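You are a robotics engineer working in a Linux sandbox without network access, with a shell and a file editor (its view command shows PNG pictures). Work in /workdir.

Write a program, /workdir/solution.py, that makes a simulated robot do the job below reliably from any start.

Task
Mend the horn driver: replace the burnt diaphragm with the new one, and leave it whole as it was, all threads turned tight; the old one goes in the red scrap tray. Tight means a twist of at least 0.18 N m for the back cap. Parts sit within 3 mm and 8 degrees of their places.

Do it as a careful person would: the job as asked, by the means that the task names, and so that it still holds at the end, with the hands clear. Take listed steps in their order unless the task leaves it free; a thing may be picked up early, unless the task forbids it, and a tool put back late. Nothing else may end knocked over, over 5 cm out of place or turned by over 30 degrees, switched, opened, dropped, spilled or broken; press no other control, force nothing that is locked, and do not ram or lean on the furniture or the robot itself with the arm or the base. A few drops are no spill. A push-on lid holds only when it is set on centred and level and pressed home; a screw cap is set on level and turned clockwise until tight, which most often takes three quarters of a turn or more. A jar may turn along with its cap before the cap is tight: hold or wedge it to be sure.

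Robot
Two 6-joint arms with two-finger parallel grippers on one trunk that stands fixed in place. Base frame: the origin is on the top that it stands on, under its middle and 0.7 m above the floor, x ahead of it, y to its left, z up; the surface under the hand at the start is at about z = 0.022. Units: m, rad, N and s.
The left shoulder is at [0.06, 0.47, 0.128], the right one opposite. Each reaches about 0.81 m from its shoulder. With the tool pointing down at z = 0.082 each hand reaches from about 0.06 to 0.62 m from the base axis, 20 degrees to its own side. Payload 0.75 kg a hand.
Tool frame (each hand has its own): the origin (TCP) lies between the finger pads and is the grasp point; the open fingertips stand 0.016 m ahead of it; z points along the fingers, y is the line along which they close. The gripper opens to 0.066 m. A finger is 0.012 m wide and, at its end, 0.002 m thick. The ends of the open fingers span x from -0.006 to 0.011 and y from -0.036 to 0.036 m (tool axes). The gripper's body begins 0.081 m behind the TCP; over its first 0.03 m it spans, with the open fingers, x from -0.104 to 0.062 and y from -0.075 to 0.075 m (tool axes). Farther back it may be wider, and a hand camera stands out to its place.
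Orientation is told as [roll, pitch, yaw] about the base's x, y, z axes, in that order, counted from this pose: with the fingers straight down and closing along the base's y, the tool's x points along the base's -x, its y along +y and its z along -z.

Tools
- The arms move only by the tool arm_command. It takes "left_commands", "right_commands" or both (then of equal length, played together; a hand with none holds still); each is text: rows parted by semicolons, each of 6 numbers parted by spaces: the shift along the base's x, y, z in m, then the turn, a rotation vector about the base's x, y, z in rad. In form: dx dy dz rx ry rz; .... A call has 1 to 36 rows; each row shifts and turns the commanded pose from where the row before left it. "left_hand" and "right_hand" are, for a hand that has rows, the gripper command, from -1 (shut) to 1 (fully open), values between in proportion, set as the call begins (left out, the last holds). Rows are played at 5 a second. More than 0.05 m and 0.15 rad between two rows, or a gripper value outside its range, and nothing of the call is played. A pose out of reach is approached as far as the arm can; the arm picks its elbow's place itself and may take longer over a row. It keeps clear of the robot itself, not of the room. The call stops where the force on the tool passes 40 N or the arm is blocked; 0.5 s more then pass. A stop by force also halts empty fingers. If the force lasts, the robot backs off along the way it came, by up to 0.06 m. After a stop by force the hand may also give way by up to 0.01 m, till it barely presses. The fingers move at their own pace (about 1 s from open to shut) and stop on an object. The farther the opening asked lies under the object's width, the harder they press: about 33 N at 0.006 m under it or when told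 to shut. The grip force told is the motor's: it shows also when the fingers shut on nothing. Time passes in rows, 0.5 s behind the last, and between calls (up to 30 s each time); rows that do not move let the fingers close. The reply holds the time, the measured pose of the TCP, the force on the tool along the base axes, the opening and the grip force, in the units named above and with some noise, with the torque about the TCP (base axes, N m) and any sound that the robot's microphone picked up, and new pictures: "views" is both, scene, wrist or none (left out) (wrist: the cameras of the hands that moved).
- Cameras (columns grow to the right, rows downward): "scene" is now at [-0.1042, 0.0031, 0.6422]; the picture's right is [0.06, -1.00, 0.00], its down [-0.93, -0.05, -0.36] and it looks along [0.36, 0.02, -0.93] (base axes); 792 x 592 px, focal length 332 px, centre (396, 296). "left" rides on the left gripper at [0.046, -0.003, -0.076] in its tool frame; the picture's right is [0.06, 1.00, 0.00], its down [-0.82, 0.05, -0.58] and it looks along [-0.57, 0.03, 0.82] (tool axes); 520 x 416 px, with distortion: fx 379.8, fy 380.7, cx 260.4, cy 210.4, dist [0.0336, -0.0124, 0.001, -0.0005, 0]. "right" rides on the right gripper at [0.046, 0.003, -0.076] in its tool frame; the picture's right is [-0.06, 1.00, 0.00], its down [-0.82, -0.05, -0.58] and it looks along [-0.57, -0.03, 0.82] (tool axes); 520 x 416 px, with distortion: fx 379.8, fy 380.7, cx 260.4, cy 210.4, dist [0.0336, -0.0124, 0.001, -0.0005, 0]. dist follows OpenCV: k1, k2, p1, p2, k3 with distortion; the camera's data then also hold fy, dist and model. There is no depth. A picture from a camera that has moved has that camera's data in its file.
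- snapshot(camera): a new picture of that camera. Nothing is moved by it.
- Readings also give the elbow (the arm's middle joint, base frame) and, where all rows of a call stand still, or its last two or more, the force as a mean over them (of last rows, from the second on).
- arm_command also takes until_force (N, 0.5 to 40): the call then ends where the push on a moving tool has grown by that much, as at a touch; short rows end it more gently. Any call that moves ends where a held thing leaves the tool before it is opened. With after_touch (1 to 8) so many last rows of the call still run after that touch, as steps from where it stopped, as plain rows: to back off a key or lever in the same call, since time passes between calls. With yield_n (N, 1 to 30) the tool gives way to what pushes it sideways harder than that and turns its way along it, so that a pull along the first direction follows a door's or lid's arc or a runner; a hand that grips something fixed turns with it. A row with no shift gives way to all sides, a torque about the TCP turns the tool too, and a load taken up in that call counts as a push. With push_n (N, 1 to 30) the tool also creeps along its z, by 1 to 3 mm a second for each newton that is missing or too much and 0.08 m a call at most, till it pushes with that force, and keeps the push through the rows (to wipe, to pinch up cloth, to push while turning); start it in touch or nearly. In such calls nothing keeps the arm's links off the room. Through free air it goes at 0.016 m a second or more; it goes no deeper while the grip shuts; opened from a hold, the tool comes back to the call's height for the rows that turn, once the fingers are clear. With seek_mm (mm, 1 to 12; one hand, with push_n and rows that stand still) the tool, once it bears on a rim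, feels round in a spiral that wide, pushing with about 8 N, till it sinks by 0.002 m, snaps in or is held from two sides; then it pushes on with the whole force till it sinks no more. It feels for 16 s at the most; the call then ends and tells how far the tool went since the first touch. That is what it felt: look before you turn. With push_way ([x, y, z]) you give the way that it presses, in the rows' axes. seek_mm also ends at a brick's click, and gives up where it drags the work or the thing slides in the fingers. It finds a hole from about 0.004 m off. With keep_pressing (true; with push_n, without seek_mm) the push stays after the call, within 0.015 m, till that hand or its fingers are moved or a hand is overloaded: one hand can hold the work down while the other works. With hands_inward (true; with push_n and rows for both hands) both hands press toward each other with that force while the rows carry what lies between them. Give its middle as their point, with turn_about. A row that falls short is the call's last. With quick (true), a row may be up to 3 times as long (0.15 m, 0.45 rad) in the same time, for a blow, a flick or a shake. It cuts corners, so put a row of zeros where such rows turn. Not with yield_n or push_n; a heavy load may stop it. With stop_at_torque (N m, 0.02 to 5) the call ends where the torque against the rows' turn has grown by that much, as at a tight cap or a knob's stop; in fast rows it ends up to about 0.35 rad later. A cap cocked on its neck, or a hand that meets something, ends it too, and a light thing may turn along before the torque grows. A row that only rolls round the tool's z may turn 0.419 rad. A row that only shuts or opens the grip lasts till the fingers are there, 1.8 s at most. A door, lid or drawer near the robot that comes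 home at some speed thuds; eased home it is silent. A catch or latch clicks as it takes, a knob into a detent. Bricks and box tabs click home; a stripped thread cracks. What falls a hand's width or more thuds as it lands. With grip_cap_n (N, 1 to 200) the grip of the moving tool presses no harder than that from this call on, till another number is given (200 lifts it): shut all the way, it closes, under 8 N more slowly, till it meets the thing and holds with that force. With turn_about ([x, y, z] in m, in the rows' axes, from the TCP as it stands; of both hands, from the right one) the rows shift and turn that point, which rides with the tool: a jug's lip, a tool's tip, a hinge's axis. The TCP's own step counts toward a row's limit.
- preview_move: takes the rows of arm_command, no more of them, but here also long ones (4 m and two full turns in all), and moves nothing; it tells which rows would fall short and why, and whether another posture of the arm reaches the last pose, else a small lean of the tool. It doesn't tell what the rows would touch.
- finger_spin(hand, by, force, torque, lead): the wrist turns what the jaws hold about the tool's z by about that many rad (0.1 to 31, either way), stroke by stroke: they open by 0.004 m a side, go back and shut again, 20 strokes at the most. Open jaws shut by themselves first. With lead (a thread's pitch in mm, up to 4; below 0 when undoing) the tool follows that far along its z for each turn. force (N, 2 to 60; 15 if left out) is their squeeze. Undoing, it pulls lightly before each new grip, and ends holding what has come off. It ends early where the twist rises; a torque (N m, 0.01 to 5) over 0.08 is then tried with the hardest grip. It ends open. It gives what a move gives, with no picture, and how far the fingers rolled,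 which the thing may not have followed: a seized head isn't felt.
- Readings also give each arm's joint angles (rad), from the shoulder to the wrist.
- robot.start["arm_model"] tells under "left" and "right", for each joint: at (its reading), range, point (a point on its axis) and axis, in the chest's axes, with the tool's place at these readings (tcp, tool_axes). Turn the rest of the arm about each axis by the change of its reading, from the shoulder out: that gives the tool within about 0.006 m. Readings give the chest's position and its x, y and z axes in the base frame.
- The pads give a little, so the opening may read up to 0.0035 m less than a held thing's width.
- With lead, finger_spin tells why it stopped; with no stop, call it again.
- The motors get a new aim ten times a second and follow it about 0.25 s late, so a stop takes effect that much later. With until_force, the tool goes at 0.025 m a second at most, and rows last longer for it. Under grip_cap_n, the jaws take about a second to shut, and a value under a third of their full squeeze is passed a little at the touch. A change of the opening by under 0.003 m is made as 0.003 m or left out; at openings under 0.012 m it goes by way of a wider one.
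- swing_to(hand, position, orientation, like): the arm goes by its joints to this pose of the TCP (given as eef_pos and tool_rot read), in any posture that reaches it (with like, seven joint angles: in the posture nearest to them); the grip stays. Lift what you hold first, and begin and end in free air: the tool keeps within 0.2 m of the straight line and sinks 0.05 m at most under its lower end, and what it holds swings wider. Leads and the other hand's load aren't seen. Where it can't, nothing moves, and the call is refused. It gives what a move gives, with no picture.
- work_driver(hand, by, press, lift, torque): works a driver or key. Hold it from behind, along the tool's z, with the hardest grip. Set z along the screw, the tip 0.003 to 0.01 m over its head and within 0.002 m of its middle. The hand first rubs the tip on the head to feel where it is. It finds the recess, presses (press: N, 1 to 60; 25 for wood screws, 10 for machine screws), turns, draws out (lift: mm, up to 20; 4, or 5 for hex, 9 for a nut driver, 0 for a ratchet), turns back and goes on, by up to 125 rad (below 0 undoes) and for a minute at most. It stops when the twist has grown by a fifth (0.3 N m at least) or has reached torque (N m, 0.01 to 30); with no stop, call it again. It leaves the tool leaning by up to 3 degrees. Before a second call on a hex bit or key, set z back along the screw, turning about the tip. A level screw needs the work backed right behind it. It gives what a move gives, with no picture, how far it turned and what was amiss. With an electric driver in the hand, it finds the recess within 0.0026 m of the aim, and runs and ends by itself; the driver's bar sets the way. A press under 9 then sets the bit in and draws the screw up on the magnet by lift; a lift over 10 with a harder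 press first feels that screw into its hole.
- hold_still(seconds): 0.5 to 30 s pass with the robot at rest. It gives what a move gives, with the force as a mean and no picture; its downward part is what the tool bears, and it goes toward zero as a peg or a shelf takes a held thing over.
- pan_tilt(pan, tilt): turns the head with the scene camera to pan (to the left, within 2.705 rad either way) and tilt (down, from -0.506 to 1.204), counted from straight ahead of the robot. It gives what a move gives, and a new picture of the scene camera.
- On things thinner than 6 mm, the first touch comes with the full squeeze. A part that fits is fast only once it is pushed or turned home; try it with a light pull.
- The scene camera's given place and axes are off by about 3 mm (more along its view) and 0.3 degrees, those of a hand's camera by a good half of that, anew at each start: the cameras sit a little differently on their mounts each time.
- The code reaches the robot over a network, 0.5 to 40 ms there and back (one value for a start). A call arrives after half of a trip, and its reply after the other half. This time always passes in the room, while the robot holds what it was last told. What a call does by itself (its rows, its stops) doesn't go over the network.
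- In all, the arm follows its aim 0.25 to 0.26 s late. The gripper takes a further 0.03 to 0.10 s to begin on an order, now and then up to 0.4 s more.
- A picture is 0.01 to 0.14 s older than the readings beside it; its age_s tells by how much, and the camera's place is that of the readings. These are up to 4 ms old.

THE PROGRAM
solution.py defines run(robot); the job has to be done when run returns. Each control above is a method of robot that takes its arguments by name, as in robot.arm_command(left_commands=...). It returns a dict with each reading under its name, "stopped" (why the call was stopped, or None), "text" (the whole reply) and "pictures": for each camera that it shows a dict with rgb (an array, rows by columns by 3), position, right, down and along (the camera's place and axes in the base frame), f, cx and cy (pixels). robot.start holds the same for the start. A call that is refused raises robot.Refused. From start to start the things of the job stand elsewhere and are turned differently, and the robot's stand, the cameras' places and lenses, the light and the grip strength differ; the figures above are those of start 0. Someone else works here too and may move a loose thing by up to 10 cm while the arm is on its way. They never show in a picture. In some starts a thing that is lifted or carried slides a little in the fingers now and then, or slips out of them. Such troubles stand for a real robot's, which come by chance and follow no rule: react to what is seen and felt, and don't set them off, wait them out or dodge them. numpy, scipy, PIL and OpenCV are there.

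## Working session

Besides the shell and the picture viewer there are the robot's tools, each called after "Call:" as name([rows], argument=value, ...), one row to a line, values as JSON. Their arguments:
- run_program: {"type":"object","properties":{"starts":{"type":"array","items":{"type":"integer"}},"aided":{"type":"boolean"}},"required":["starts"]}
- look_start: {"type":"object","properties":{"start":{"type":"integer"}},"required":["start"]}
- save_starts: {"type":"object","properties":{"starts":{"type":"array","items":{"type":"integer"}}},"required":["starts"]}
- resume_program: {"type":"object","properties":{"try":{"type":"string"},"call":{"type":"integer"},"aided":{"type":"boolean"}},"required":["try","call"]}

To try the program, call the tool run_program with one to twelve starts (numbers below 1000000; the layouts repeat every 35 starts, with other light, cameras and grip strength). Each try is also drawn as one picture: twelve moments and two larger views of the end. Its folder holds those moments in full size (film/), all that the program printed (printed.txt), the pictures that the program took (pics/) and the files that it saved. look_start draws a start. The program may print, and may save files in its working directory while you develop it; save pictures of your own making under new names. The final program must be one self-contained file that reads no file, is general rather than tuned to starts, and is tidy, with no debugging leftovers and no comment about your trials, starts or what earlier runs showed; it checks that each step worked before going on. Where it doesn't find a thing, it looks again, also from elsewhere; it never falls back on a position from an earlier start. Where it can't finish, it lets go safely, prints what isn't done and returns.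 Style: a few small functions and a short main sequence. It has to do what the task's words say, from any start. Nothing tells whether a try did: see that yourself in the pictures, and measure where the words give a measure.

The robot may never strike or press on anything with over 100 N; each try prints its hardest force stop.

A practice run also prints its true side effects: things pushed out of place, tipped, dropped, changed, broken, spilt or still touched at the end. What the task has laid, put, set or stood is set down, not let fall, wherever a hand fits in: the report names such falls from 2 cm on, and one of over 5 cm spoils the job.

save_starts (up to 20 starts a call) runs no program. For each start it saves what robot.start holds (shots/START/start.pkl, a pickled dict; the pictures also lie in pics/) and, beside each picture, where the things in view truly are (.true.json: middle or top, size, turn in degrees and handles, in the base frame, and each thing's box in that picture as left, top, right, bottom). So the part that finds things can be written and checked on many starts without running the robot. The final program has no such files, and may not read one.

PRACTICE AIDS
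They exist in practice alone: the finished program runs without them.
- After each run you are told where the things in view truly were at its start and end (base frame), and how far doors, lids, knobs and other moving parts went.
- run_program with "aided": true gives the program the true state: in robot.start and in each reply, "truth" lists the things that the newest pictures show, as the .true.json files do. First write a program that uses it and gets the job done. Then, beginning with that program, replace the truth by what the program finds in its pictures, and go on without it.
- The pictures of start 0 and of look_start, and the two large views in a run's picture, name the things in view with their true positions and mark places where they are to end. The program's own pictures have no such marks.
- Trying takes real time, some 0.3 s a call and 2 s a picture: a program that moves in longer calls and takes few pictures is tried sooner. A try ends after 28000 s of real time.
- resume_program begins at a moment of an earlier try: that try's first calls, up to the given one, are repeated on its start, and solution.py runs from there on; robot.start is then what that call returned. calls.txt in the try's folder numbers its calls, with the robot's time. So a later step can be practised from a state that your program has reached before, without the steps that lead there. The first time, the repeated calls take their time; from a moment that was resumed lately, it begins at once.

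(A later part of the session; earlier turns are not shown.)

```bash
cd /workdir && cat dev/final.sh && sh dev/final.sh && wc -l solution.py && cat solution.py | sed -n 1,420p
```

```text
cd /workdir; cat src/[1-5]_*.py | grep -v "^ *log(" > solution.py; python -c "import solution"; grep -n "log(\|mm(\|ps(" solution.py
```

```bash
cd /workdir && wc -l solution.py && sed -n 1,420p solution.py
```

```text
1164 solution.py
"""Replace a horn driver's diaphragm: cap off, clamp ring off, swap, ring on, cap tight."""
from copy import copy
from dataclasses import dataclass, replace
from itertools import product
from typing import Callable

import cv2
import numpy as np
from numpy.linalg import inv, norm
from scipy.ndimage import distance_transform_edt, gaussian_filter, map_coordinates
from scipy.spatial import ConvexHull
from scipy.spatial.transform import Rotation

GREY, BLUE, RED, TINT, STRIPE, ANY = range(6)


class Trouble(Exception):
    """A step did not work."""


# ---------------------------------------------------------------- poses (4 x 4 matrices)

def frame(place=(0, 0, 0), turn=(0, 0, 0)):
    pose = np.eye(4)
    pose[:3, :3], pose[:3, 3] = Rotation.from_rotvec(turn).as_matrix(), place
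    return pose


def upright(x=0.0, y=0.0, z=0.0, yaw=0.0):
    return frame((x, y, z), (0, 0, yaw))


def placed(pose, place):
    pose = pose.copy()
    pose[:3, 3] = place
    return pose


def carried(pose, points):
    return np.asarray(points)[..., :3] @ pose[:3, :3].T + pose[:3, 3]


def gap(goal, pose):
    """Shift and turn that lead from pose to goal."""
    return np.r_[goal[:3, 3] - pose[:3, 3], Rotation.from_matrix(goal[:3, :3] @ pose[:3, :3].T).as_rotvec()]


def yaw_of(pose):
    return np.arctan2(-pose[0, 1], pose[1, 1])


def lean_of(pose):
    """The turn by which a pose's z leans away from the vertical."""
    return np.cross((0, 0, 1), pose[:3, 2])


def wrapped(angle, period=2 * np.pi):
    return (angle + period / 2) % period - period / 2


DOWN = frame(turn=(0, np.pi, 0))


# ---------------------------------------------------------------- pictures

class View:
    """A picture with its camera; `pose` is where the camera is."""

    def __init__(self, picture):
        self.pose = np.eye(4)
        self.pose[:3, :3] = Rotation.from_matrix(np.array([picture[k] for k in ("right", "down", "along")]).T).as_matrix()
        self.pose[:3, 3] = picture["position"]
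        self.focal = np.array([picture["f"], picture.get("fy", picture["f"])])
        self.centre = np.array([picture["cx"], picture["cy"]])
        self.distortion = picture.get("dist", [0] * 5)
        self.rgb = picture["rgb"] / np.percentile(picture["rgb"], 70)
        self.colours = red, green, blue = [gaussian_filter(self.rgb[..., k], 0.7) for k in range(3)]
        grey = (red + green + blue) / 3
        self.layers = grey, 2 * (blue - red), 2 * (red - green), 2 * (blue - red) / (grey + 0.1)
        self.hidden = np.zeros(grey.shape, np.uint8)

    def pixels(self, points):
        local = carried(inv(self.pose), points)
        x, y = np.moveaxis(local[..., :2] / np.maximum(local[..., 2:], 0.005), -1, 0)
        k1, k2, p1, p2, _ = self.distortion
        r = np.minimum(x * x + y * y, 2)
        scale = 1 + r * (k1 + r * k2)
        bent = x * scale + 2 * p1 * x * y + p2 * (r + 2 * x * x), y * scale + p1 * (r + 2 * y * y) + 2 * p2 * x * y
        return np.stack(bent, -1) * self.focal + self.centre

    def without(self, *bodies):
        """The same view with these convex bodies masked out."""
        view = copy(self)
        view.hidden = self.hidden.copy()
        for points in bodies:
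            hull = cv2.convexHull(np.round(self.pixels(points)).astype(np.int32))
            cv2.fillConvexPoly(view.hidden, hull, 1)
            cv2.polylines(view.hidden, [hull], True, 1, 5)
        return view


def sample(image, pixels, outside=np.nan):
    return map_coordinates(image, [pixels[..., 1], pixels[..., 0]], order=1, cval=outside)


# An edge model has one row per point: place, direction, colour layer. The layer is higher to the left.

def circle(radius, z, layer=GREY, sign=1, at=(0, 0), n=60):
    a = np.linspace(0, 2 * np.pi, n, endpoint=False)
    return np.c_[at[0] + radius * np.cos(a), at[1] + radius * np.sin(a), np.full(n, z),
                 -sign * np.sin(a), sign * np.cos(a), np.zeros(n), np.full(n, layer)]


def path(corners, layer=GREY, n=16):
    corners = np.array(corners, float)
    return np.vstack([np.c_[a + np.linspace(0.1, 0.9, n)[:, None] * (b - a), np.tile((b - a) / norm(b - a), (n, 1)),
                            np.full(n, layer)] for a, b in zip(corners, corners[1:])])


def box(x0, x1, y0, y1, z, layer, n):
    return path([(x1, y0, z), (x1, y1, z), (x0, y1, z), (x0, y0, z), (x1, y0, z)], layer, n)


def cylinder(radius, low, high):
    return np.vstack([circle(radius, low), circle(radius, high)])


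def outline(radius, low, high, eye, layer, sign):
    """A cylinder's silhouette: the foot on the side of the eye, the top on the other."""
    edges = circle(radius, high, layer, sign)
    edges[edges[:, :2] @ eye[:2] > radius ** 2, 2] = low
    return edges


def far_rim(radius, z, eye, layer, sign):
    """That part of a cylinder's top rim below which the wall is out of sight."""
    edges = circle(radius, z, layer, sign, n=80)
    return edges[edges[:, :2] @ eye[:2] < radius ** 2]


def silhouette(body, eye, layer, sign, n=90):
    """Outline of a convex body, given as points, seen from above."""
    corners = body[ConvexHull((body - eye)[:, :2] / (eye - body)[:, 2:]).vertices]
    corners = np.vstack([corners, corners[:1]])
    way = np.r_[0, np.cumsum(norm(np.diff(corners, axis=0), axis=1))]
    points = np.transpose([np.interp(np.linspace(0, way[-1], n + 1), way, column) for column in corners.T])
    steps = np.diff(points, axis=0)
    return np.c_[points[1:] - steps / 2, sign * steps / norm(steps, axis=1, keepdims=True), np.full(n, layer)]


def edge_pixels(view, edges, pose):
    at = view.pixels(carried(pose, edges))
    along = view.pixels(carried(pose, edges[:, :3] + 1e-4 * edges[:, 3:6])) - at
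    return at, along[:, ::-1] * [1, -1] / norm(along, axis=1, keepdims=True)


def contrast(view, edges, at, normal, spread):
    """Step in brightness across each edge at several trial pixels; NaN where it can't be seen."""
    steps = np.zeros(at.shape[:-1])
    for layer in np.unique(edges[:, 6]).astype(int):
        k = edges[:, 6] == layer
        here, across = at[k], spread * normal[k, None]
        if layer == ANY:
            steps[k] = norm([sample(c, here + across) - sample(c, here - across) for c in view.colours], axis=0) / 2
        elif layer == STRIPE:
            beside = [sample(view.layers[GREY], here + side * across) for side in (-2.5, 2.5)]
            steps[k] = sample(view.layers[GREY], here) - np.maximum(*beside)
        else:
            steps[k] = sample(view.layers[layer], here + across) - sample(view.layers[layer], here - across)
    return np.where(sample(view.hidden, at, 1) > 0, np.nan, steps)


def best_of(view, edges, pose, trials, spread):
    """Index of the trial (a copy of the edges' points, moved) that matches the picture best."""
    normal = edge_pixels(view, edges, pose)[1]
    steps = contrast(view, edges, view.pixels(carried(pose, trials)), normal, spread)
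    return np.nan_to_num(np.clip(steps, -0.3, 0.3)).mean(0).argmax()


def slid_to_match(view, edges, pose, reach):
    """Coarse search in the thing's own plane."""
    step = 2.5 * norm(carried(pose, edges).mean(0) - view.pose[:3, 3]) / view.focal[0]
    row = np.arange(-reach, reach + step, step)
    shifts = np.stack(np.meshgrid(row, row, [0]), -1).reshape(-1, 3)
    return pose @ frame(shifts[best_of(view, edges, pose, edges[:, None, :3] + shifts, 2.5)])


def spun_to_match(view, edges, pose, period):
    """Coarse search round the thing's own axis."""
    def score(trial):
        at, normal = edge_pixels(view, edges, trial)
        return np.nan_to_num(np.clip(contrast(view, edges, at[:, None], normal, 2), -0.4, 0.4)).sum()
    return max((pose @ upright(yaw=a) for a in np.arange(-period / 2, period / 2, 0.05)), key=score)


def fit(view, edges, pose, slack, reaches=(8, 5, 3, 2)):
    """Pose that lays the edges on the picture, and the share of them that match.

    slack: expected error of the pose given, as shift and turn in the thing's own axes.
    """
    slack, middle = np.array(slack, float), frame((0, 0, edges[:, 2].mean()))
    pivot, back = pose @ middle, inv(middle)

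    def posed(x):
        return pivot @ frame(x[:3] * slack[:3], x[3:] * slack[3:]) @ back

    x = np.zeros(6)
    for reach in reaches:
        at, normal = edge_pixels(view, edges, posed(x))
        offsets = np.arange(-reach, reach + 0.1, 0.25)
        steps = contrast(view, edges, at[:, None] + normal[:, None] * offsets[:, None], normal, 1.0)
        seen = ~np.isnan(steps).any(1)
        peak = np.nan_to_num(steps).argmax(1)
        good = seen & (steps.max(1) > 0.05) & (peak > 0) & (peak < len(offsets) - 1)
        found = (at + normal * offsets[peak, None])[good]

        def misses(x):
            return ((view.pixels(carried(posed(x), edges[good])) - found) * normal[good]).sum(1)

        for _ in range(4):
            miss = misses(x)
            slopes = np.transpose([(misses(x + step) - miss) * 100 for step in np.eye(6) / 100])
            weighted = slopes.T / (1 + (miss / (0.3 * reach)) ** 2)
            x = x - np.linalg.solve(weighted @ slopes + np.eye(6), weighted @ miss + x)
    return posed(x), np.sum(abs(misses(x)) < 1.0) / max(seen.sum(), 0.25 * len(edges))


# ---------------------------------------------------------------- the things
# Origins lie in the middle of the underside; red marks and the thick pin lie toward -y.

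PIN_OFFSET, PIN_TOP, PLATE = 0.0185, 0.071, (0.05, 0.065)
RED_DOT = circle(0.004, 0.0438, RED, at=(0, -0.0368), n=12)
BACK_ROW, BACK_HEIGHT = 0.3, 0.105      # the bench is clear up to this x; behind it stand things of this height
TRAY_HALF, TRAY_HEIGHT, TRAY_FLOOR = 0.055, 0.025, 0.004


def driver_edges(eye):
    plate = box(-PLATE[0], PLATE[0], -PLATE[1], PLATE[1], 0.0129, BLUE, 30)
    outward = plate[:, [4, 3]] * [1, -1]
    plate[((eye[:2] - plate[:, :2]) * outward).sum(1) > 0, 2] = 0.0009
    return np.vstack([plate, circle(0.0426, 0.0438, n=100), RED_DOT,
                      *(circle(0.0045, 0.0178, at=(0, y), n=12) for y in (-0.0542, 0.0542))])


def finger_edges(width):
    """Outline of both finger tips, in the tool's frame."""
    tip = np.array([(0.0124, 0.0096, -0.003), (0.008, 0.003, 0.0164), (0.008, 0, 0.0164),
                    (-0.0017, 0, 0.0164), (-0.0052, 0.0002, -0.003)]) + (0, width / 2, 0)
    edges = np.vstack([path(tip[:2]), path(tip[2:])])
    return np.vstack([edges * [1, -1, 1, 1, -1, 1, 1], edges * [1, 1, 1, -1, -1, -1, 1]])


def finger_hulls(width):
    hull = np.array([(0.009, 0, 0.017), (-0.002, 0, 0.017), (0.009, 0.003, 0.017), (-0.015, 0, -0.052),
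                     (-0.015, 0.05, -0.052), (0.024, 0.026, -0.052)]) + (0, width / 2, 0)
    return hull, hull * [1, -1, 1]


def hand_points():
    """Points on the outside of the open hand: fingers, rail, body, camera and wrist."""
    fingers = [hull[:3] + (hull[3:] - hull[:3]) * [share, share ** 1.5, share]
               for hull in finger_hulls(0.066) for share in np.linspace(0, 1, 13)]
    rail = product((-0.025, 0.025), np.linspace(-0.075, 0.075, 7), (-0.081, -0.111))
    body = product(np.linspace(-0.104, 0.03, 7), (-0.04, 0, 0.04), (-0.081, -0.111))
    camera = product((0.035, 0.062), (-0.022, 0, 0.022), (-0.065, -0.111))
    wrist = [circle(0.055, -z, n=8)[:, :3] for z in (0.14, 0.17, 0.2, 0.24)]
    return np.vstack([*fingers, *rail, *body, *camera, *wrist])


def cap_edges(eye):
    return np.vstack([circle(0.012, 0.045, STRIPE), outline(0.03, 0, 0.031, eye, GREY, -1)])


def ring_edges(eye):
    return np.vstack([far_rim(0.0235, 0.009, eye, ANY, 1), circle(0.0145, 0.009, ANY)])


def new_edges(eye):
    return np.vstack([far_rim(0.0235, 0.01, eye, BLUE, 1), circle(0.0138, 0.01, BLUE, -1)])


def burnt_edges(eye):
    return np.vstack([far_rim(0.0235, 0.01, eye, ANY, 1), circle(0.0138, 0.01, GREY, -1)])


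def holes(thick, thin, z):
    return np.vstack([circle(thick, z, ANY, at=(0, -PIN_OFFSET), n=14), circle(thin, z, ANY, at=(0, PIN_OFFSET), n=14)])


RING_MARKS = holes(0.0026, 0.0026, 0.009)
DIAPHRAGM_MARKS = np.vstack([holes(0.0026, 0.0018, 0.01),
                             *(box(x - 0.003, x + 0.003, -0.0232, -0.0154, 0.01, RED, 4) for x in (-0.0085, 0.0085))])


@dataclass(eq=False)
class Part:
    name: str
    radius: float
    height: float
    wall: float             # height of its widest part
    seat: float             # height of its underside when it is set on the driver
    width: float            # where it is gripped
    grip: tuple             # the TCP in its frame: to the side of the camera's opposite, and up
    edges: Callable         # round edges, as seen from a point
    marks: np.ndarray       # edges that show how it is turned
    period: float           # turn after which it looks the same
    blueness: int           # whether it is more or less blue than the bench
    tilt: float = 0         # how far it lies tipped over, toward its x
    middle: float = 0       # height of the middle of its wall when it does


CAP = Part("back cap", 0.03, 0.045, 0.031, 0.051, 0.041, (0, 0.051), cap_edges, np.zeros((0, 7)), 0, 1)
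RING = Part("clamp ring", 0.0235, 0.009, 0.009, 0.064, 0.046, (0.0025, 0.018), ring_edges, RING_MARKS, np.pi, -1)
BURNT = Part("burnt diaphragm", 0.0235, 0.01, 0.01, 0.054, 0.046, (0.0025, 0.018), burnt_edges, DIAPHRAGM_MARKS, 2 * np.pi, 1)
NEW = Part("new diaphragm", 0.0235, 0.01, 0.01, 0.054, 0.046, (0.0025, 0.018), new_edges, DIAPHRAGM_MARKS, 2 * np.pi, 1)


def tumbled(part, tilt):
    """A part lying tipped over, as a part of its own that is gripped across its wall."""
    hull = np.vstack([cylinder(part.radius, 0, part.wall), circle(0.02, part.height)])
    pose = frame(turn=(0, tilt, 0)) @ upright(z=-part.wall / 2)
    middle = -carried(pose, hull)[:, 2].min()
    pose = upright(z=middle) @ pose
    body, layer = carried(pose, hull), BLUE if part is CAP else TINT
    mouth = circle(0.0277, 0, n=60 * (tilt > 2.5))
    mouth[:, :3], mouth[:, 3:6] = carried(pose, mouth), mouth[:, 3:6] @ pose[:3, :3].T
    return replace(part, height=body[:, 2].max(), width=2 * part.radius, grip=(0, middle + 0.008), period=0, tilt=tilt,
                   middle=middle, edges=lambda eye: np.vstack([silhouette(body, eye, layer, part.blueness), mouth]))


FLIPPED = replace(NEW, period=0, tilt=np.pi, middle=NEW.wall / 2)


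def eye_in(view, pose):
    return (inv(pose) @ view.pose)[:3, 3]


def fit_part(view, part, pose, reach, tilt=0.02, depth=0.004):
    """Pose of a part that lies within reach of the pose given, and how well it matches."""
    pose = slid_to_match(view, part.edges(eye_in(view, pose)), pose, reach)
    edges = part.edges(eye_in(view, pose))
    pose, match = fit(view, edges, pose, [0.005, 0.005, depth, tilt, tilt, 0.2 * (0 < part.tilt < np.pi)])
    if not part.period:
        return pose, match
    pose = spun_to_match(view, part.marks, pose, part.period)
    edges = np.vstack([part.edges(eye_in(view, pose)), part.marks])
    return fit(view, edges, pose, [0.005, 0.005, depth, tilt, tilt, 0.1], (6, 4, 3, 2))


def fits_askew(view, part, pose, reach):
    """Poses that match a part which may have come to rest higher, or leaning; level ones first."""
    for (lean, ways), z in product(((0, 1), (0.25, 4), (0.65, 8)), (0, 0.01)):
        for a in np.arange(ways) * 2 * np.pi / ways:
            seen, match = fit_part(view, part, pose @ frame((0, 0, z), (lean * np.cos(a), lean * np.sin(a), 0)), reach, 0.08, 0.01)
            if match > 0.65 + lean / 5:
                yield seen


def fits_tumbled(view, part, place, reach):
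    """Ways of lying tipped over, with their poses, that match a part; the best first."""
    fits = []
    for tilt in (np.pi, 2.7, 2.17, np.pi / 2) if part is CAP else (np.pi / 2,):
        lying = tumbled(part, tilt)
        for yaw in np.arange(-2, 10 if part is CAP else 4) * np.pi / 6 if tilt < np.pi else (0,):
            pose = fit_part(view, lying, place @ upright(yaw=yaw), reach, 0.01)[0]
            fits.append((lying, *fit_part(view, lying, pose, 0.002, 0.01)))
    return [(lying, pose) for lying, pose, match in sorted(fits, key=lambda fit: -fit[2]) if match > 0.62]


def face_up(view, pose):
    """Whether a diaphragm shows its red marks."""
    marks = carried(pose, [(x, -0.019, 0.01) for x in (-0.0085, 0.0085)])
    return sample(view.layers[RED], view.pixels(marks), 0).min() > 0.2


def fit_driver(view, pose, reach, top, tilt):
    """top: radius and height of what stands on the driver's neck."""
    edges = driver_edges(eye_in(view, pose))
    pose = slid_to_match(view, edges, pose, reach)
    view = view.without(carried(pose, cylinder(top[0], 0.045, top[1])))
    return fit(view, edges, pose, [0.02, 0.02, 0.01, tilt, tilt, 0.1], (12, 8, 5, 3, 2))


def fit_tray(view, pose):
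    """Pose of the scrap tray near the one given, and how well it covers what is red in the picture."""
    row = np.arange(-45, 46) * 0.002
    points = np.array(list(product(row, row, [TRAY_HEIGHT])))
    points = points[sample(view.hidden, view.pixels(carried(pose, points)), 1) == 0]
    redness = sample(view.layers[RED] / (view.layers[GREY] + 0.1), view.pixels(carried(pose, points)), 0)

    def match(shift):
        return np.nan_to_num(np.corrcoef(redness, abs(points[:, :2] - shift).max(1) < TRAY_HALF)[0, 1])

    shift = max(product(row[abs(row) < 0.021], repeat=2), key=match)
    return pose @ upright(*shift), match(shift)


# ---------------------------------------------------------------- the arms

JOINTS, ELBOW = [0, 1, 3, 4, 5, 6], 3
FRICTION = np.array([2, 16, 6, 1.5, 3, 1]) / 1000           # how far each joint trails its aim, rad
SCATTER = np.array([0.3, 1.2, 0.7, 0.6, 0.6, 0.15]) / 1000  # error that moving a sticky joint brings, m
WEIGHTS = np.array([1, 1, 0.7, 0.06, 0.06, 0.03])           # what errors of shift and turn count for
OPEN, GRIP = 0.066, 0.03
STILL = np.zeros(6)


def split(twist, pace):
    count = int(min(32, 1 + max(norm(twist[:3]) / pace, norm(twist[3:]) / 0.13)))
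    return [twist / count] * count


class Arm:
    """One arm. `reading` is the tool's pose by the motors, `pose` the same as corrected by its camera."""

    def __init__(self, robot, side):
        self.robot, self.side = robot, side
        self.model = robot.start["arm_model"][side]
        self.shoulder, self.outward = np.array(self.model["point"][0][:2]), 1 if side == "left" else -1
        self.axis, self.bearing, self.aim = DOWN[:3, 2], 0, np.zeros(3)
```

```bash
cd /workdir && sed -n 421,860p solution.py
```

```text
        self.offset, self.skew = np.zeros(3), np.eye(4)
        self.mount, self.mount_match = np.zeros(3), 0
        self.read(robot.start)

    def read(self, reply):
        turn = Rotation.from_euler("xyz", reply[self.side + "_tool_rot"]).as_rotvec()
        self.reading = frame(reply[self.side + "_eef_pos"], turn) @ DOWN
        self.angles = np.array(reply[self.side + "_joint angles"])
        self.width = reply[self.side + "_gripper_width"]
        self.load = -reply[self.side + "_contact_force"][2]
        self.torque = reply[self.side + "_moment"][2]

    @property
    def pose(self):
        return placed(self.skew @ self.reading, self.reading[:3, 3] + self.offset)

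    def correct(self, seen, true):
        """Learn the readings' error from a thing whose true pose is known."""
        pose = true @ inv(seen) @ self.pose
        self.offset, self.skew = pose[:3, 3] - self.reading[:3, 3], placed(pose @ inv(self.reading), 0)

    def twist_to(self, goal):
        return gap(placed(self.skew.T @ goal, goal[:3, 3] - self.offset), self.reading)

    def call(self, control, **options):
        """Use one of the robot's controls; tells why it stopped early, if it did."""
        try:
            reply = control(**options)
        except self.robot.Refused as refusal:
            raise Trouble(refusal)
        self.read(reply)
        return reply["stopped"]

    def send(self, rows, opening=None, **options):
        if opening is not None:
            options[self.side + "_hand"] = 2 * opening / OPEN - 1
        options[self.side + "_commands"] = "; ".join(" ".join(f"{v:.5f}" for v in row) for row in rows)
        stopped = self.call(self.robot.arm_command, **options)
        for row in rows:
            self.aim, self.axis = self.aim + row[:3], Rotation.from_rotvec(row[3:]).apply(self.axis)
        if stopped:
            self.axis, self.bearing = self.reading[:3, 2], 0
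            if "stop_at_torque" not in options:
                raise Trouble(stopped)

    def jacobian(self):
        pose, axes, points = np.eye(4), [], []
        for j in JOINTS:
            axes.append(pose[:3, :3] @ self.model["axis"][j])
            points.append(carried(pose, self.model["point"][j]))
            pose = frame(points[-1], axes[-1] * (self.angles[j] - self.model["at"][j])) @ frame(-points[-1]) @ pose
        return np.vstack([np.cross(axes, carried(pose, self.model["tcp"]) - points).T, np.transpose(axes)])

    def plan(self, goal):
        """Joint steps toward a pose, leaving out joints that would add more error than they take away."""
        effect, miss = WEIGHTS[:, None] * self.jacobian(), WEIGHTS * self.twist_to(goal)
        plans = [np.linalg.lstsq(effect * used, miss, rcond=None)[0] * used for used in product((0, 1), repeat=6)]
        return min(plans, key=lambda steps: norm(effect @ steps - miss) ** 2 + norm(SCATTER[steps != 0]) ** 2)

    def lead(self, steps):
        """How far the aim must run ahead before these joints follow."""
        return self.jacobian() @ (np.sign(steps) * FRICTION)

    def travel(self, goal):
        """A long straight move. Every move leaves the joints unstrained, so that they don't creep later."""
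        turn = self.wrist(goal) - self.wrist(self.pose)
        if abs(turn) > 2:
            self.roll(turn)
        twist = self.twist_to(goal)
        self.send(split(twist, 0.025))
        self.send([-self.jacobian() @ np.clip(np.linalg.solve(self.jacobian(), twist) / 2, -FRICTION, FRICTION)])

    def move(self, goal, pace=0.005):
        """A short straight move with the joints' friction taken up."""
        steps = self.plan(goal)
        self.send([self.lead(steps), *split(self.jacobian() @ steps, pace), STILL, -self.lead(steps)])

    def settle(self, goal, tries=6):
        """Move, and correct by the readings for as long as that helps; ease off where the hand meets something."""
        self.aim = self.reading[:3, 3]
        for _ in range(tries):
            if self.plan(goal)[:5].any() or abs(self.twist_to(goal)[5]) > 0.01:
                self.move(goal)
            lag = self.aim - self.reading[:3, 3]
            if norm(lag) > 0.016 or self.load < -12:
                self.send(split(np.r_[-lag, 0, 0, 0], 0.01))
                if norm(self.twist_to(goal)[:3]) > 0.0035:
                    raise Trouble("the hand is blocked")
                return

    def roll(self, angle, rise=0.0, pace=0.4, **options):
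        """Turn about the wrist's own axis, anticlockwise as seen from above."""
        count = int(abs(angle) / pace) + 1
        self.send([np.r_[-self.axis * rise, -self.axis * angle] / count] * count + [STILL], **options)

    def bear(self, depth):
        """Press down by aiming this far below where the tool rests, with the joints' friction taken up."""
        shift, self.bearing = np.array([0, 0, self.bearing - depth, 0, 0, 0]), depth
        self.send([shift + self.lead(np.linalg.solve(self.jacobian(), shift))])

    def grip(self, opening, force=200):
        self.send([STILL] * 4, opening, grip_cap_n=force)

    def yaw(self):
        return yaw_of(self.pose)

    def easy_yaw(self, pose):
        """The yaw at which the wrist is in the middle of its range."""
        x, y = pose[:2, 3] - self.shoulder
        return np.arctan2(y, x)

    def wrist(self, pose):
        return wrapped(yaw_of(pose) - self.easy_yaw(pose))

    def at_ease(self, pose):
        """Whether the arm reaches a pose with the wrist neither straight nor near a stop."""
        shoulder, elbow, wrist = np.array(self.model["point"])[[1, 3, 5]]
        x, y, z = carried(pose, (0, 0, -norm(self.model["tcp"] - wrist))) - shoulder - self.robot.start["chest position"]
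        stretch = norm((x, y, z)) / (norm(elbow - shoulder) + norm(wrist - elbow))
        droop = np.arccos(min(stretch, 1)) - np.arctan2(z, np.hypot(x, y))
        bend = np.arccos(frame(turn=(0, 0, np.arctan2(y, x)))[:3, :3] @ (np.cos(droop), 0, -np.sin(droop)) @ pose[:3, 2])
        return stretch < 0.965 and 0.45 < bend < 2 and abs(self.wrist(pose)) < 2.8

    def work_yaw(self, pose, along=False):
        """A yaw that keeps the gripper's long side toward the robot; along: closing along the pose's y."""
        yaw = self.easy_yaw(pose) - self.outward
        return yaw + wrapped(yaw_of(pose) - yaw, np.pi) if along else yaw

    def lift(self, height):
        self.move(frame((0, 0, height)) @ self.pose)

    def go_over(self, goal, height):
        """Reach a pose from above, crossing the bench with the TCP at this height or higher."""
        at_the_back = max(goal[0, 3], self.pose[0, 3]) > BACK_ROW - 0.055
        height = max(height, goal[2, 3], (BACK_HEIGHT + 0.04) * at_the_back)
        if norm(gap(goal, self.pose)[:2]) > 0.02 or norm(gap(goal, self.pose)[3:]) > 0.25:
            if self.pose[2, 3] < height - 0.01:
                self.lift(height - self.pose[2, 3])
            self.travel(placed(goal, (*goal[:2, 3], height)))
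        if norm(gap(goal, self.pose)[:3]) > 0.04:
            self.travel(frame((0, 0, 0.01)) @ goal)
        self.settle(goal, 3)

    def draw_in(self, goal):
        """Bend a fully stretched arm by its joints, as straight moves can't."""
        position, orientation = goal[:3, 3].tolist(), Rotation.from_matrix((goal @ DOWN)[:3, :3]).as_euler("xyz").tolist()
        for _ in range(3):
            if self.angles[ELBOW] < 0.6:
                self.call(self.robot.swing_to, hand=self.side, position=position, orientation=orientation, like=self.angles.tolist())
                self.axis = self.reading[:3, 2]

    def park(self):
        """Up and to the side, out of the head's view of the bench."""
        goal = upright(0.17, 0.26 * self.outward, 0.26, -self.outward * np.pi / 2) @ DOWN
        if norm(gap(goal, self.pose)[:3]) > 0.03:
            clear = 0.26 if self.pose[0, 3] > BACK_ROW and self.angles[ELBOW] > 1 else 0.16
            if self.pose[2, 3] < clear - 0.01:
                self.lift(clear - self.pose[2, 3])
            self.draw_in(goal)
            self.travel(goal)

    def look(self):
        """A wrist picture with the fingers masked; their outline tells how the camera sits on its mount."""
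        view = View(self.robot.snapshot(camera=self.side)["pictures"][self.side])
        if self.mount_match < 0.9 and self.width > OPEN - 0.001:
            edges = finger_edges(self.width)
            seen, match = fit(view, edges, slid_to_match(view, edges, self.reading, 0.007), [0.004] * 3 + [0] * 3, (10, 6, 3, 2))
            if match > self.mount_match:
                self.mount, self.mount_match = (inv(seen) @ self.reading)[:3, 3], match
        view.pose = self.pose @ frame(self.mount) @ inv(self.reading) @ view.pose
        return view.without(*(carried(self.pose, hull) for hull in finger_hulls(self.width)))


# ---------------------------------------------------------------- the bench as the head sees it

CELL = 0.002
BENCH = np.stack(np.meshgrid(np.arange(-0.03, 0.33, CELL), np.arange(-0.36, 0.36, CELL), indexing="ij"), -1)
PATCH = np.stack(np.meshgrid(*[np.arange(-50, 51) * CELL] * 2, indexing="ij"), -1)


def bench_at(z):
    return np.dstack([BENCH, np.full(BENCH.shape[:2], z)])


def plan_of(view, image, z):
    """A picture layer redrawn as a plan of the bench at one height."""
    return sample(image, view.pixels(bench_at(z)), 0)


def rim_score(plan, distance):
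    """How far the plan is higher inside a shape than outside, along most of its rim."""
    bearing = np.arctan2(PATCH[..., 1], PATCH[..., 0])
    scores = []
    for sector in np.arange(8) * np.pi / 4:
        rim = (abs(wrapped(bearing - sector)) < np.pi / 8) & (abs(distance) < 0.008) & (abs(distance) > 0.001)
        inner, outer = rim & (distance < 0), rim & (distance > 0)
        scores.append(cv2.filter2D(plan, -1, inner / inner.sum() - outer / outer.sum()))
    return np.sort(scores, axis=0)[:6].mean(0)


def find_box(view, layer, half, z):
    """Pose on the bench of the best rectangle of this colour and size."""
    plan, trials = plan_of(view, view.layers[layer], z), []
    for yaw in np.arange(-np.pi / 2, np.pi / 2, 0.15):
        score = rim_score(plan, (abs(PATCH @ upright(yaw=yaw)[:2, :2]) - half).max(-1))
        trials.append((score.max(), *BENCH.reshape(-1, 2)[score.argmax()], yaw))
    _, x, y, yaw = max(trials)
    return upright(x, y, 0, yaw)


def find_driver(view):
    """Pose of the driver and how well it matches; the red dot tells which way round it stands."""
    plate = find_box(view, BLUE, PLATE, 0.0129)
    pose = max(plate, plate @ upright(yaw=np.pi), key=lambda way: sample(view.layers[RED], view.pixels(carried(way, RED_DOT)), 0).max())
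    return fit(view, driver_edges(eye_in(view, pose)), pose, [0.005, 0.005, 0, 0, 0, 0.1], (3, 2))


def distance_from(pose):
    return norm(BENCH - pose[:2, 3], axis=-1)


def beside(points, pose, half=0.0):
    """How far points lie outside a rectangle, as seen from above; below 0 inside."""
    beyond = abs(carried(inv(pose), points)[..., :2]) - half
    return norm(np.maximum(beyond, 0), axis=-1) + np.minimum(beyond.max(-1), 0)


def likeness(view, part):
    """Plan of how much each place looks like this part."""
    plan = part.blueness * plan_of(view, view.layers[BLUE], part.height / 2)
    return rim_score(plan, norm(PATCH, axis=-1) - part.radius).clip(0)


def likely_places(score, near, driver, others=(), count=1):
    """The best places of a plan, near ones preferred, away from the driver and from other parts."""
    score = score * np.exp(-(distance_from(near) / 0.3) ** 2) * (BENCH[..., 0] < BACK_ROW + 0.01)
    for pose, radius in (upright(), 0.07), (driver, 0.06), *product(others, [0.04]):
        score[distance_from(pose) < radius] = 0
    for _ in range(count):
        pose = upright(*BENCH.reshape(-1, 2)[score.argmax()])
        yield pose
        score[distance_from(pose) < 0.03] = 0


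def bare_wood(view):
    """Plan of where the bench top shows its own colour."""
    colour = np.dstack([plan_of(view, gaussian_filter(view.rgb[..., k], 1.5), 0) for k in range(3)]) + 1e-3
    tint = colour / colour.sum(-1, keepdims=True)
    other = norm(tint - np.median(tint, axis=(0, 1)), axis=-1) > 0.022
    return cv2.morphologyEx(other.astype(np.uint8), cv2.MORPH_OPEN, np.ones((7, 7))) == 0


# ---------------------------------------------------------------- the job

LEAD = 0.002 / (2 * np.pi)      # the cap's thread, m per rad
STROKE = 5.2                    # what the wrist turns in one grip, rad
CAP_HOME = 0.045                # height of the cap's rim when it is screwed down
TIGHT = 0.25                    # twist from which on the cap counts as tight, N m
HEAD_POSES = (0.0, 1.2), (0.2, 1.1), (-0.2, 1.1)
REACH = 0.56                    # how far from its shoulder an arm works
TRIES = 8
HAND = hand_points()
TURNS = np.arange(-8, 8) * np.pi / 8


def grip_pose(part, pose, yaw, pitch=0.0, above=0.0):
    """Where the tool takes a part, pitched about the line of the grip; it follows only a clear lean of the part."""
    side, height = part.grip
    base = frame(pose[:3, 3] + (0, 0, above), lean_of(pose) * (norm(lean_of(pose)) > 0.08))
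    return base @ upright(z=height - 0.008, yaw=yaw) @ frame(turn=(0, pitch, 0)) @ frame((side, 0, 0.008)) @ DOWN


class Job:
    def __init__(self, robot):
        self.robot = robot
        self.left, self.right = Arm(robot, "left"), Arm(robot, "right")
        self.arm = self.right               # the arm at work; the other one is parked
        self.first_view = self.overview = self.driver = self.tray = self.parts_tray = None
        self.stack = {BURNT, RING, CAP}     # parts that sit on the driver
        self.screwed = True                 # whether the cap is on its thread
        self.lying = {}                     # poses of the loose parts, by name
        self.part = self.held = None        # the part in hand and its pose in the tool's frame
        self.tried = []                     # poses of the tool that led to no grip
        self.misses = 0                     # searches that found nothing; the next one is wider, from another side

    # -- what is where

    def seat_of(self, part):
        return self.driver @ upright(z=part.seat)

    def pose_of(self, part):
        return self.seat_of(part) if part in self.stack else self.lying[part.name]

    def others(self, part):
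        return [pose for name, pose in self.lying.items() if name != part.name]

    def in_hand(self):
        return self.arm.pose @ self.held

    def on_driver(self, pose, within=0.045):
        return norm(gap(pose, self.driver)[:2]) < within

    def forget(self, part):
        self.stack.discard(part)
        self.lying.pop(part.name, None)

    def note(self, part, pose):
        """Record a part as seen: on its seat, or loose."""
        miss = gap(pose, self.seat_of(part))
        turned = part.period and abs(wrapped(yaw_of(pose) - yaw_of(self.driver), part.period)) > 0.15
        self.forget(part)
        if norm(miss[:2]) < 0.002 and miss[2] < 0.0025 and norm(lean_of(pose)) < 0.06 and not turned:
            self.stack.add(part)
        else:
            self.lying[part.name] = pose

    def gripping(self, part):
        return abs(self.arm.width - part.width) < 0.004

    def room(self, points, part):
        """How far points are from the things on the bench, but for one part."""
        from_driver = beside(points, self.driver)
        things = [(BACK_ROW - points[..., 0], BACK_HEIGHT),
                  (beside(points, upright()) - 0.05, 1.0),
                  (beside(points, self.driver, PLATE), 0.013), (from_driver - 0.043, 0.044), (from_driver - 0.028, PIN_TOP),
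                  (abs(beside(points, self.tray, TRAY_HALF)) - 0.002, TRAY_HEIGHT),
                  (abs(beside(points, self.parts_tray, 0.083)) - 0.003, 0.013),
                  *((beside(points, pose) - CAP.radius, CAP.height) for pose in self.others(part))]
        return np.min([np.maximum(aside, points[..., 2] - height) for aside, height in things], axis=0)

    def merit(self, part, goal):
        """How well the open hand fits in at this pose of the tool."""
        tried = any(norm(gap(goal, pose) * [40, 40, 40, 1, 1, 1]) < 0.7 for pose in self.tried)
        return min(self.room(carried(goal, HAND), part).min(), 0.008) - 0.02 * tried + self.arm.at_ease(goal)

    def best_grip(self, part, pose):
        """The tool's turn against a part, and its pitch: as usual, or as near to that as there is room."""
        usual = self.arm.work_yaw(pose, part is not CAP) - yaw_of(pose)
        if self.on_driver(pose) and not part.tilt and norm(lean_of(pose)) < 0.25:
            return usual, 0.0
        on_side = 0 < part.tilt < np.pi
        turns = (0, np.pi) if on_side else usual + TURNS

        def merit(grip):
            turn, pitch = grip
            wind_up = 0.6 * (np.cos(turn) if on_side else part.tilt > 0)
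            effort = 0.002 * abs(turn - usual * (not on_side)) + 0.02 * abs(pitch - wind_up)
            if part.period:
                at_seat = grip_pose(part, self.seat_of(part), yaw_of(self.driver) + turn)
                effort += 0.004 * (abs(np.sin(turn)) > 0.1) - self.arm.at_ease(at_seat)
            goal = grip_pose(part, pose, yaw_of(pose) + turn, pitch)
            return self.merit(part, goal) - effort - 0.02 * abs(goal[2, 1])

        return max(product(turns, (0, -0.3, 0.3, -0.6, 0.6)[:5 if part.tilt else 3]), key=merit)

    def free_spot(self):
        """A roomy place on the bare bench, beyond the driver if there is one."""
        bare = distance_transform_edt(np.pad(bare_wood(self.first_view), 1))[1:-1, 1:-1] * CELL
        room = np.min([bare, self.room(bench_at(0), self.part), self.room(bench_at(0.08), self.part) - 0.03], axis=0)
        room[norm(BENCH - self.arm.shoulder, axis=-1) > REACH - 0.015] = -1
        wish = frame(self.driver[:3, 3] + (0.1, 0.03 if self.part is CAP else 0.08 * self.arm.outward, 0))
        return bench_at(0).reshape(-1, 3)[(np.minimum(room, 0.04) - 0.1 * distance_from(wish)).argmax()]

    # -- looking

    def survey(self):
        """Clear the head's view and find the driver and the scrap tray."""
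        self.left.park()
        self.right.park()
        for pan, tilt in HEAD_POSES:
            self.overview = View(self.robot.pan_tilt(pan=pan, tilt=tilt)["pictures"]["scene"])
            driver, match = find_driver(self.overview)
            if match > 0.5:
                if self.driver is None:
                    self.first_view = self.overview
                    self.parts_tray = find_box(self.overview, GREY, 0.085, 0.013)
                    self.lying[NEW.name] = next(likely_places(likeness(self.overview, NEW), self.parts_tray, driver))
                self.driver, self.tray = driver, find_box(self.overview, RED, TRAY_HALF, TRAY_HEIGHT)
                return
        raise Trouble("the driver is nowhere to be seen")

    def use(self, arm):
        (self.right if arm is self.left else self.left).park()
        self.arm = arm
        return arm

    def arm_for(self, pose):
        return self.use(self.right if norm(pose[:2, 3] - self.right.shoulder) < REACH else self.left)

    def past_hand(self, view):
        """The view with the part in hand masked out."""
        if not self.part:
            return view
        return view.without(carried(self.in_hand(), cylinder(self.part.radius + 0.001, 0, self.part.wall)))

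    def see_driver(self, first=False):
        """Take a wrist picture and correct the arm's readings by the driver in it."""
        view = self.arm.look()
        top = (0.031, 0.082) if CAP in self.stack else (0.025, 0.054 + 0.01 * len(self.stack))
        seen, match = fit_driver(self.past_hand(view), self.driver, 0.025 if first else 0.005, top, 0.1 if first else 0.003)
        if match < 0.5:
            raise Trouble("the driver is not where it was")
        self.arm.correct(seen, self.driver)
        view.pose = self.driver @ inv(seen) @ view.pose
        return view

    def over_driver(self):
        self.arm.go_over(upright(*self.driver[:2, 3], 0.165, self.arm.easy_yaw(self.driver)) @ DOWN, 0.16)
        return self.see_driver(first=True)

    def see(self, view, part, pose, reach=0.004, **slack):
        pose, match = fit_part(view, part, pose, reach, **slack)
        if match < 0.55:
            raise Trouble(f"the {part.name} is not where it should be")
        return pose

    def check_hold(self, view):
        """Learn how the part sits in the fingers now."""
        if not self.gripping(self.part):
            raise Trouble(f"the {self.part.name} has slipped out")
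        pose, match = fit_part(view, self.part, self.in_hand(), 0.006, tilt=0.04)
        if match < 0.65:
            pose = next(fits_askew(view, self.part, self.in_hand(), 0.008), pose if match > 0.55 else None)
        if pose is None:
            raise Trouble(f"the {self.part.name} sits badly in the fingers")
        self.held = inv(self.arm.pose) @ pose

    def sightings(self, part, place):
        """Look down on a place from the wrist; gives the ways and poses in which the part may lie there."""
        arm, on_driver = self.arm_for(place), self.on_driver(place)
        guess = self.seat_of(part) if on_driver else upright(*place[:2, 3], 0.002, yaw_of(place))
        yaw = arm.easy_yaw(guess) if self.misses % 2 else arm.work_yaw(guess)
        arm.go_over(upright(*guess[:2, 3], 0.15 + 0.03 * on_driver, yaw) @ frame((-0.035, 0, 0)) @ DOWN, 0.16)
        view = self.see_driver(first=True) if on_driver else arm.look()
        for pose in fits_askew(view, part, guess, 0.035):
            yield FLIPPED if part is NEW and not face_up(view, pose) else part, pose
        if not on_driver:
            yield from fits_tumbled(view, part, guess, 0.035)

    def find(self, part):
```

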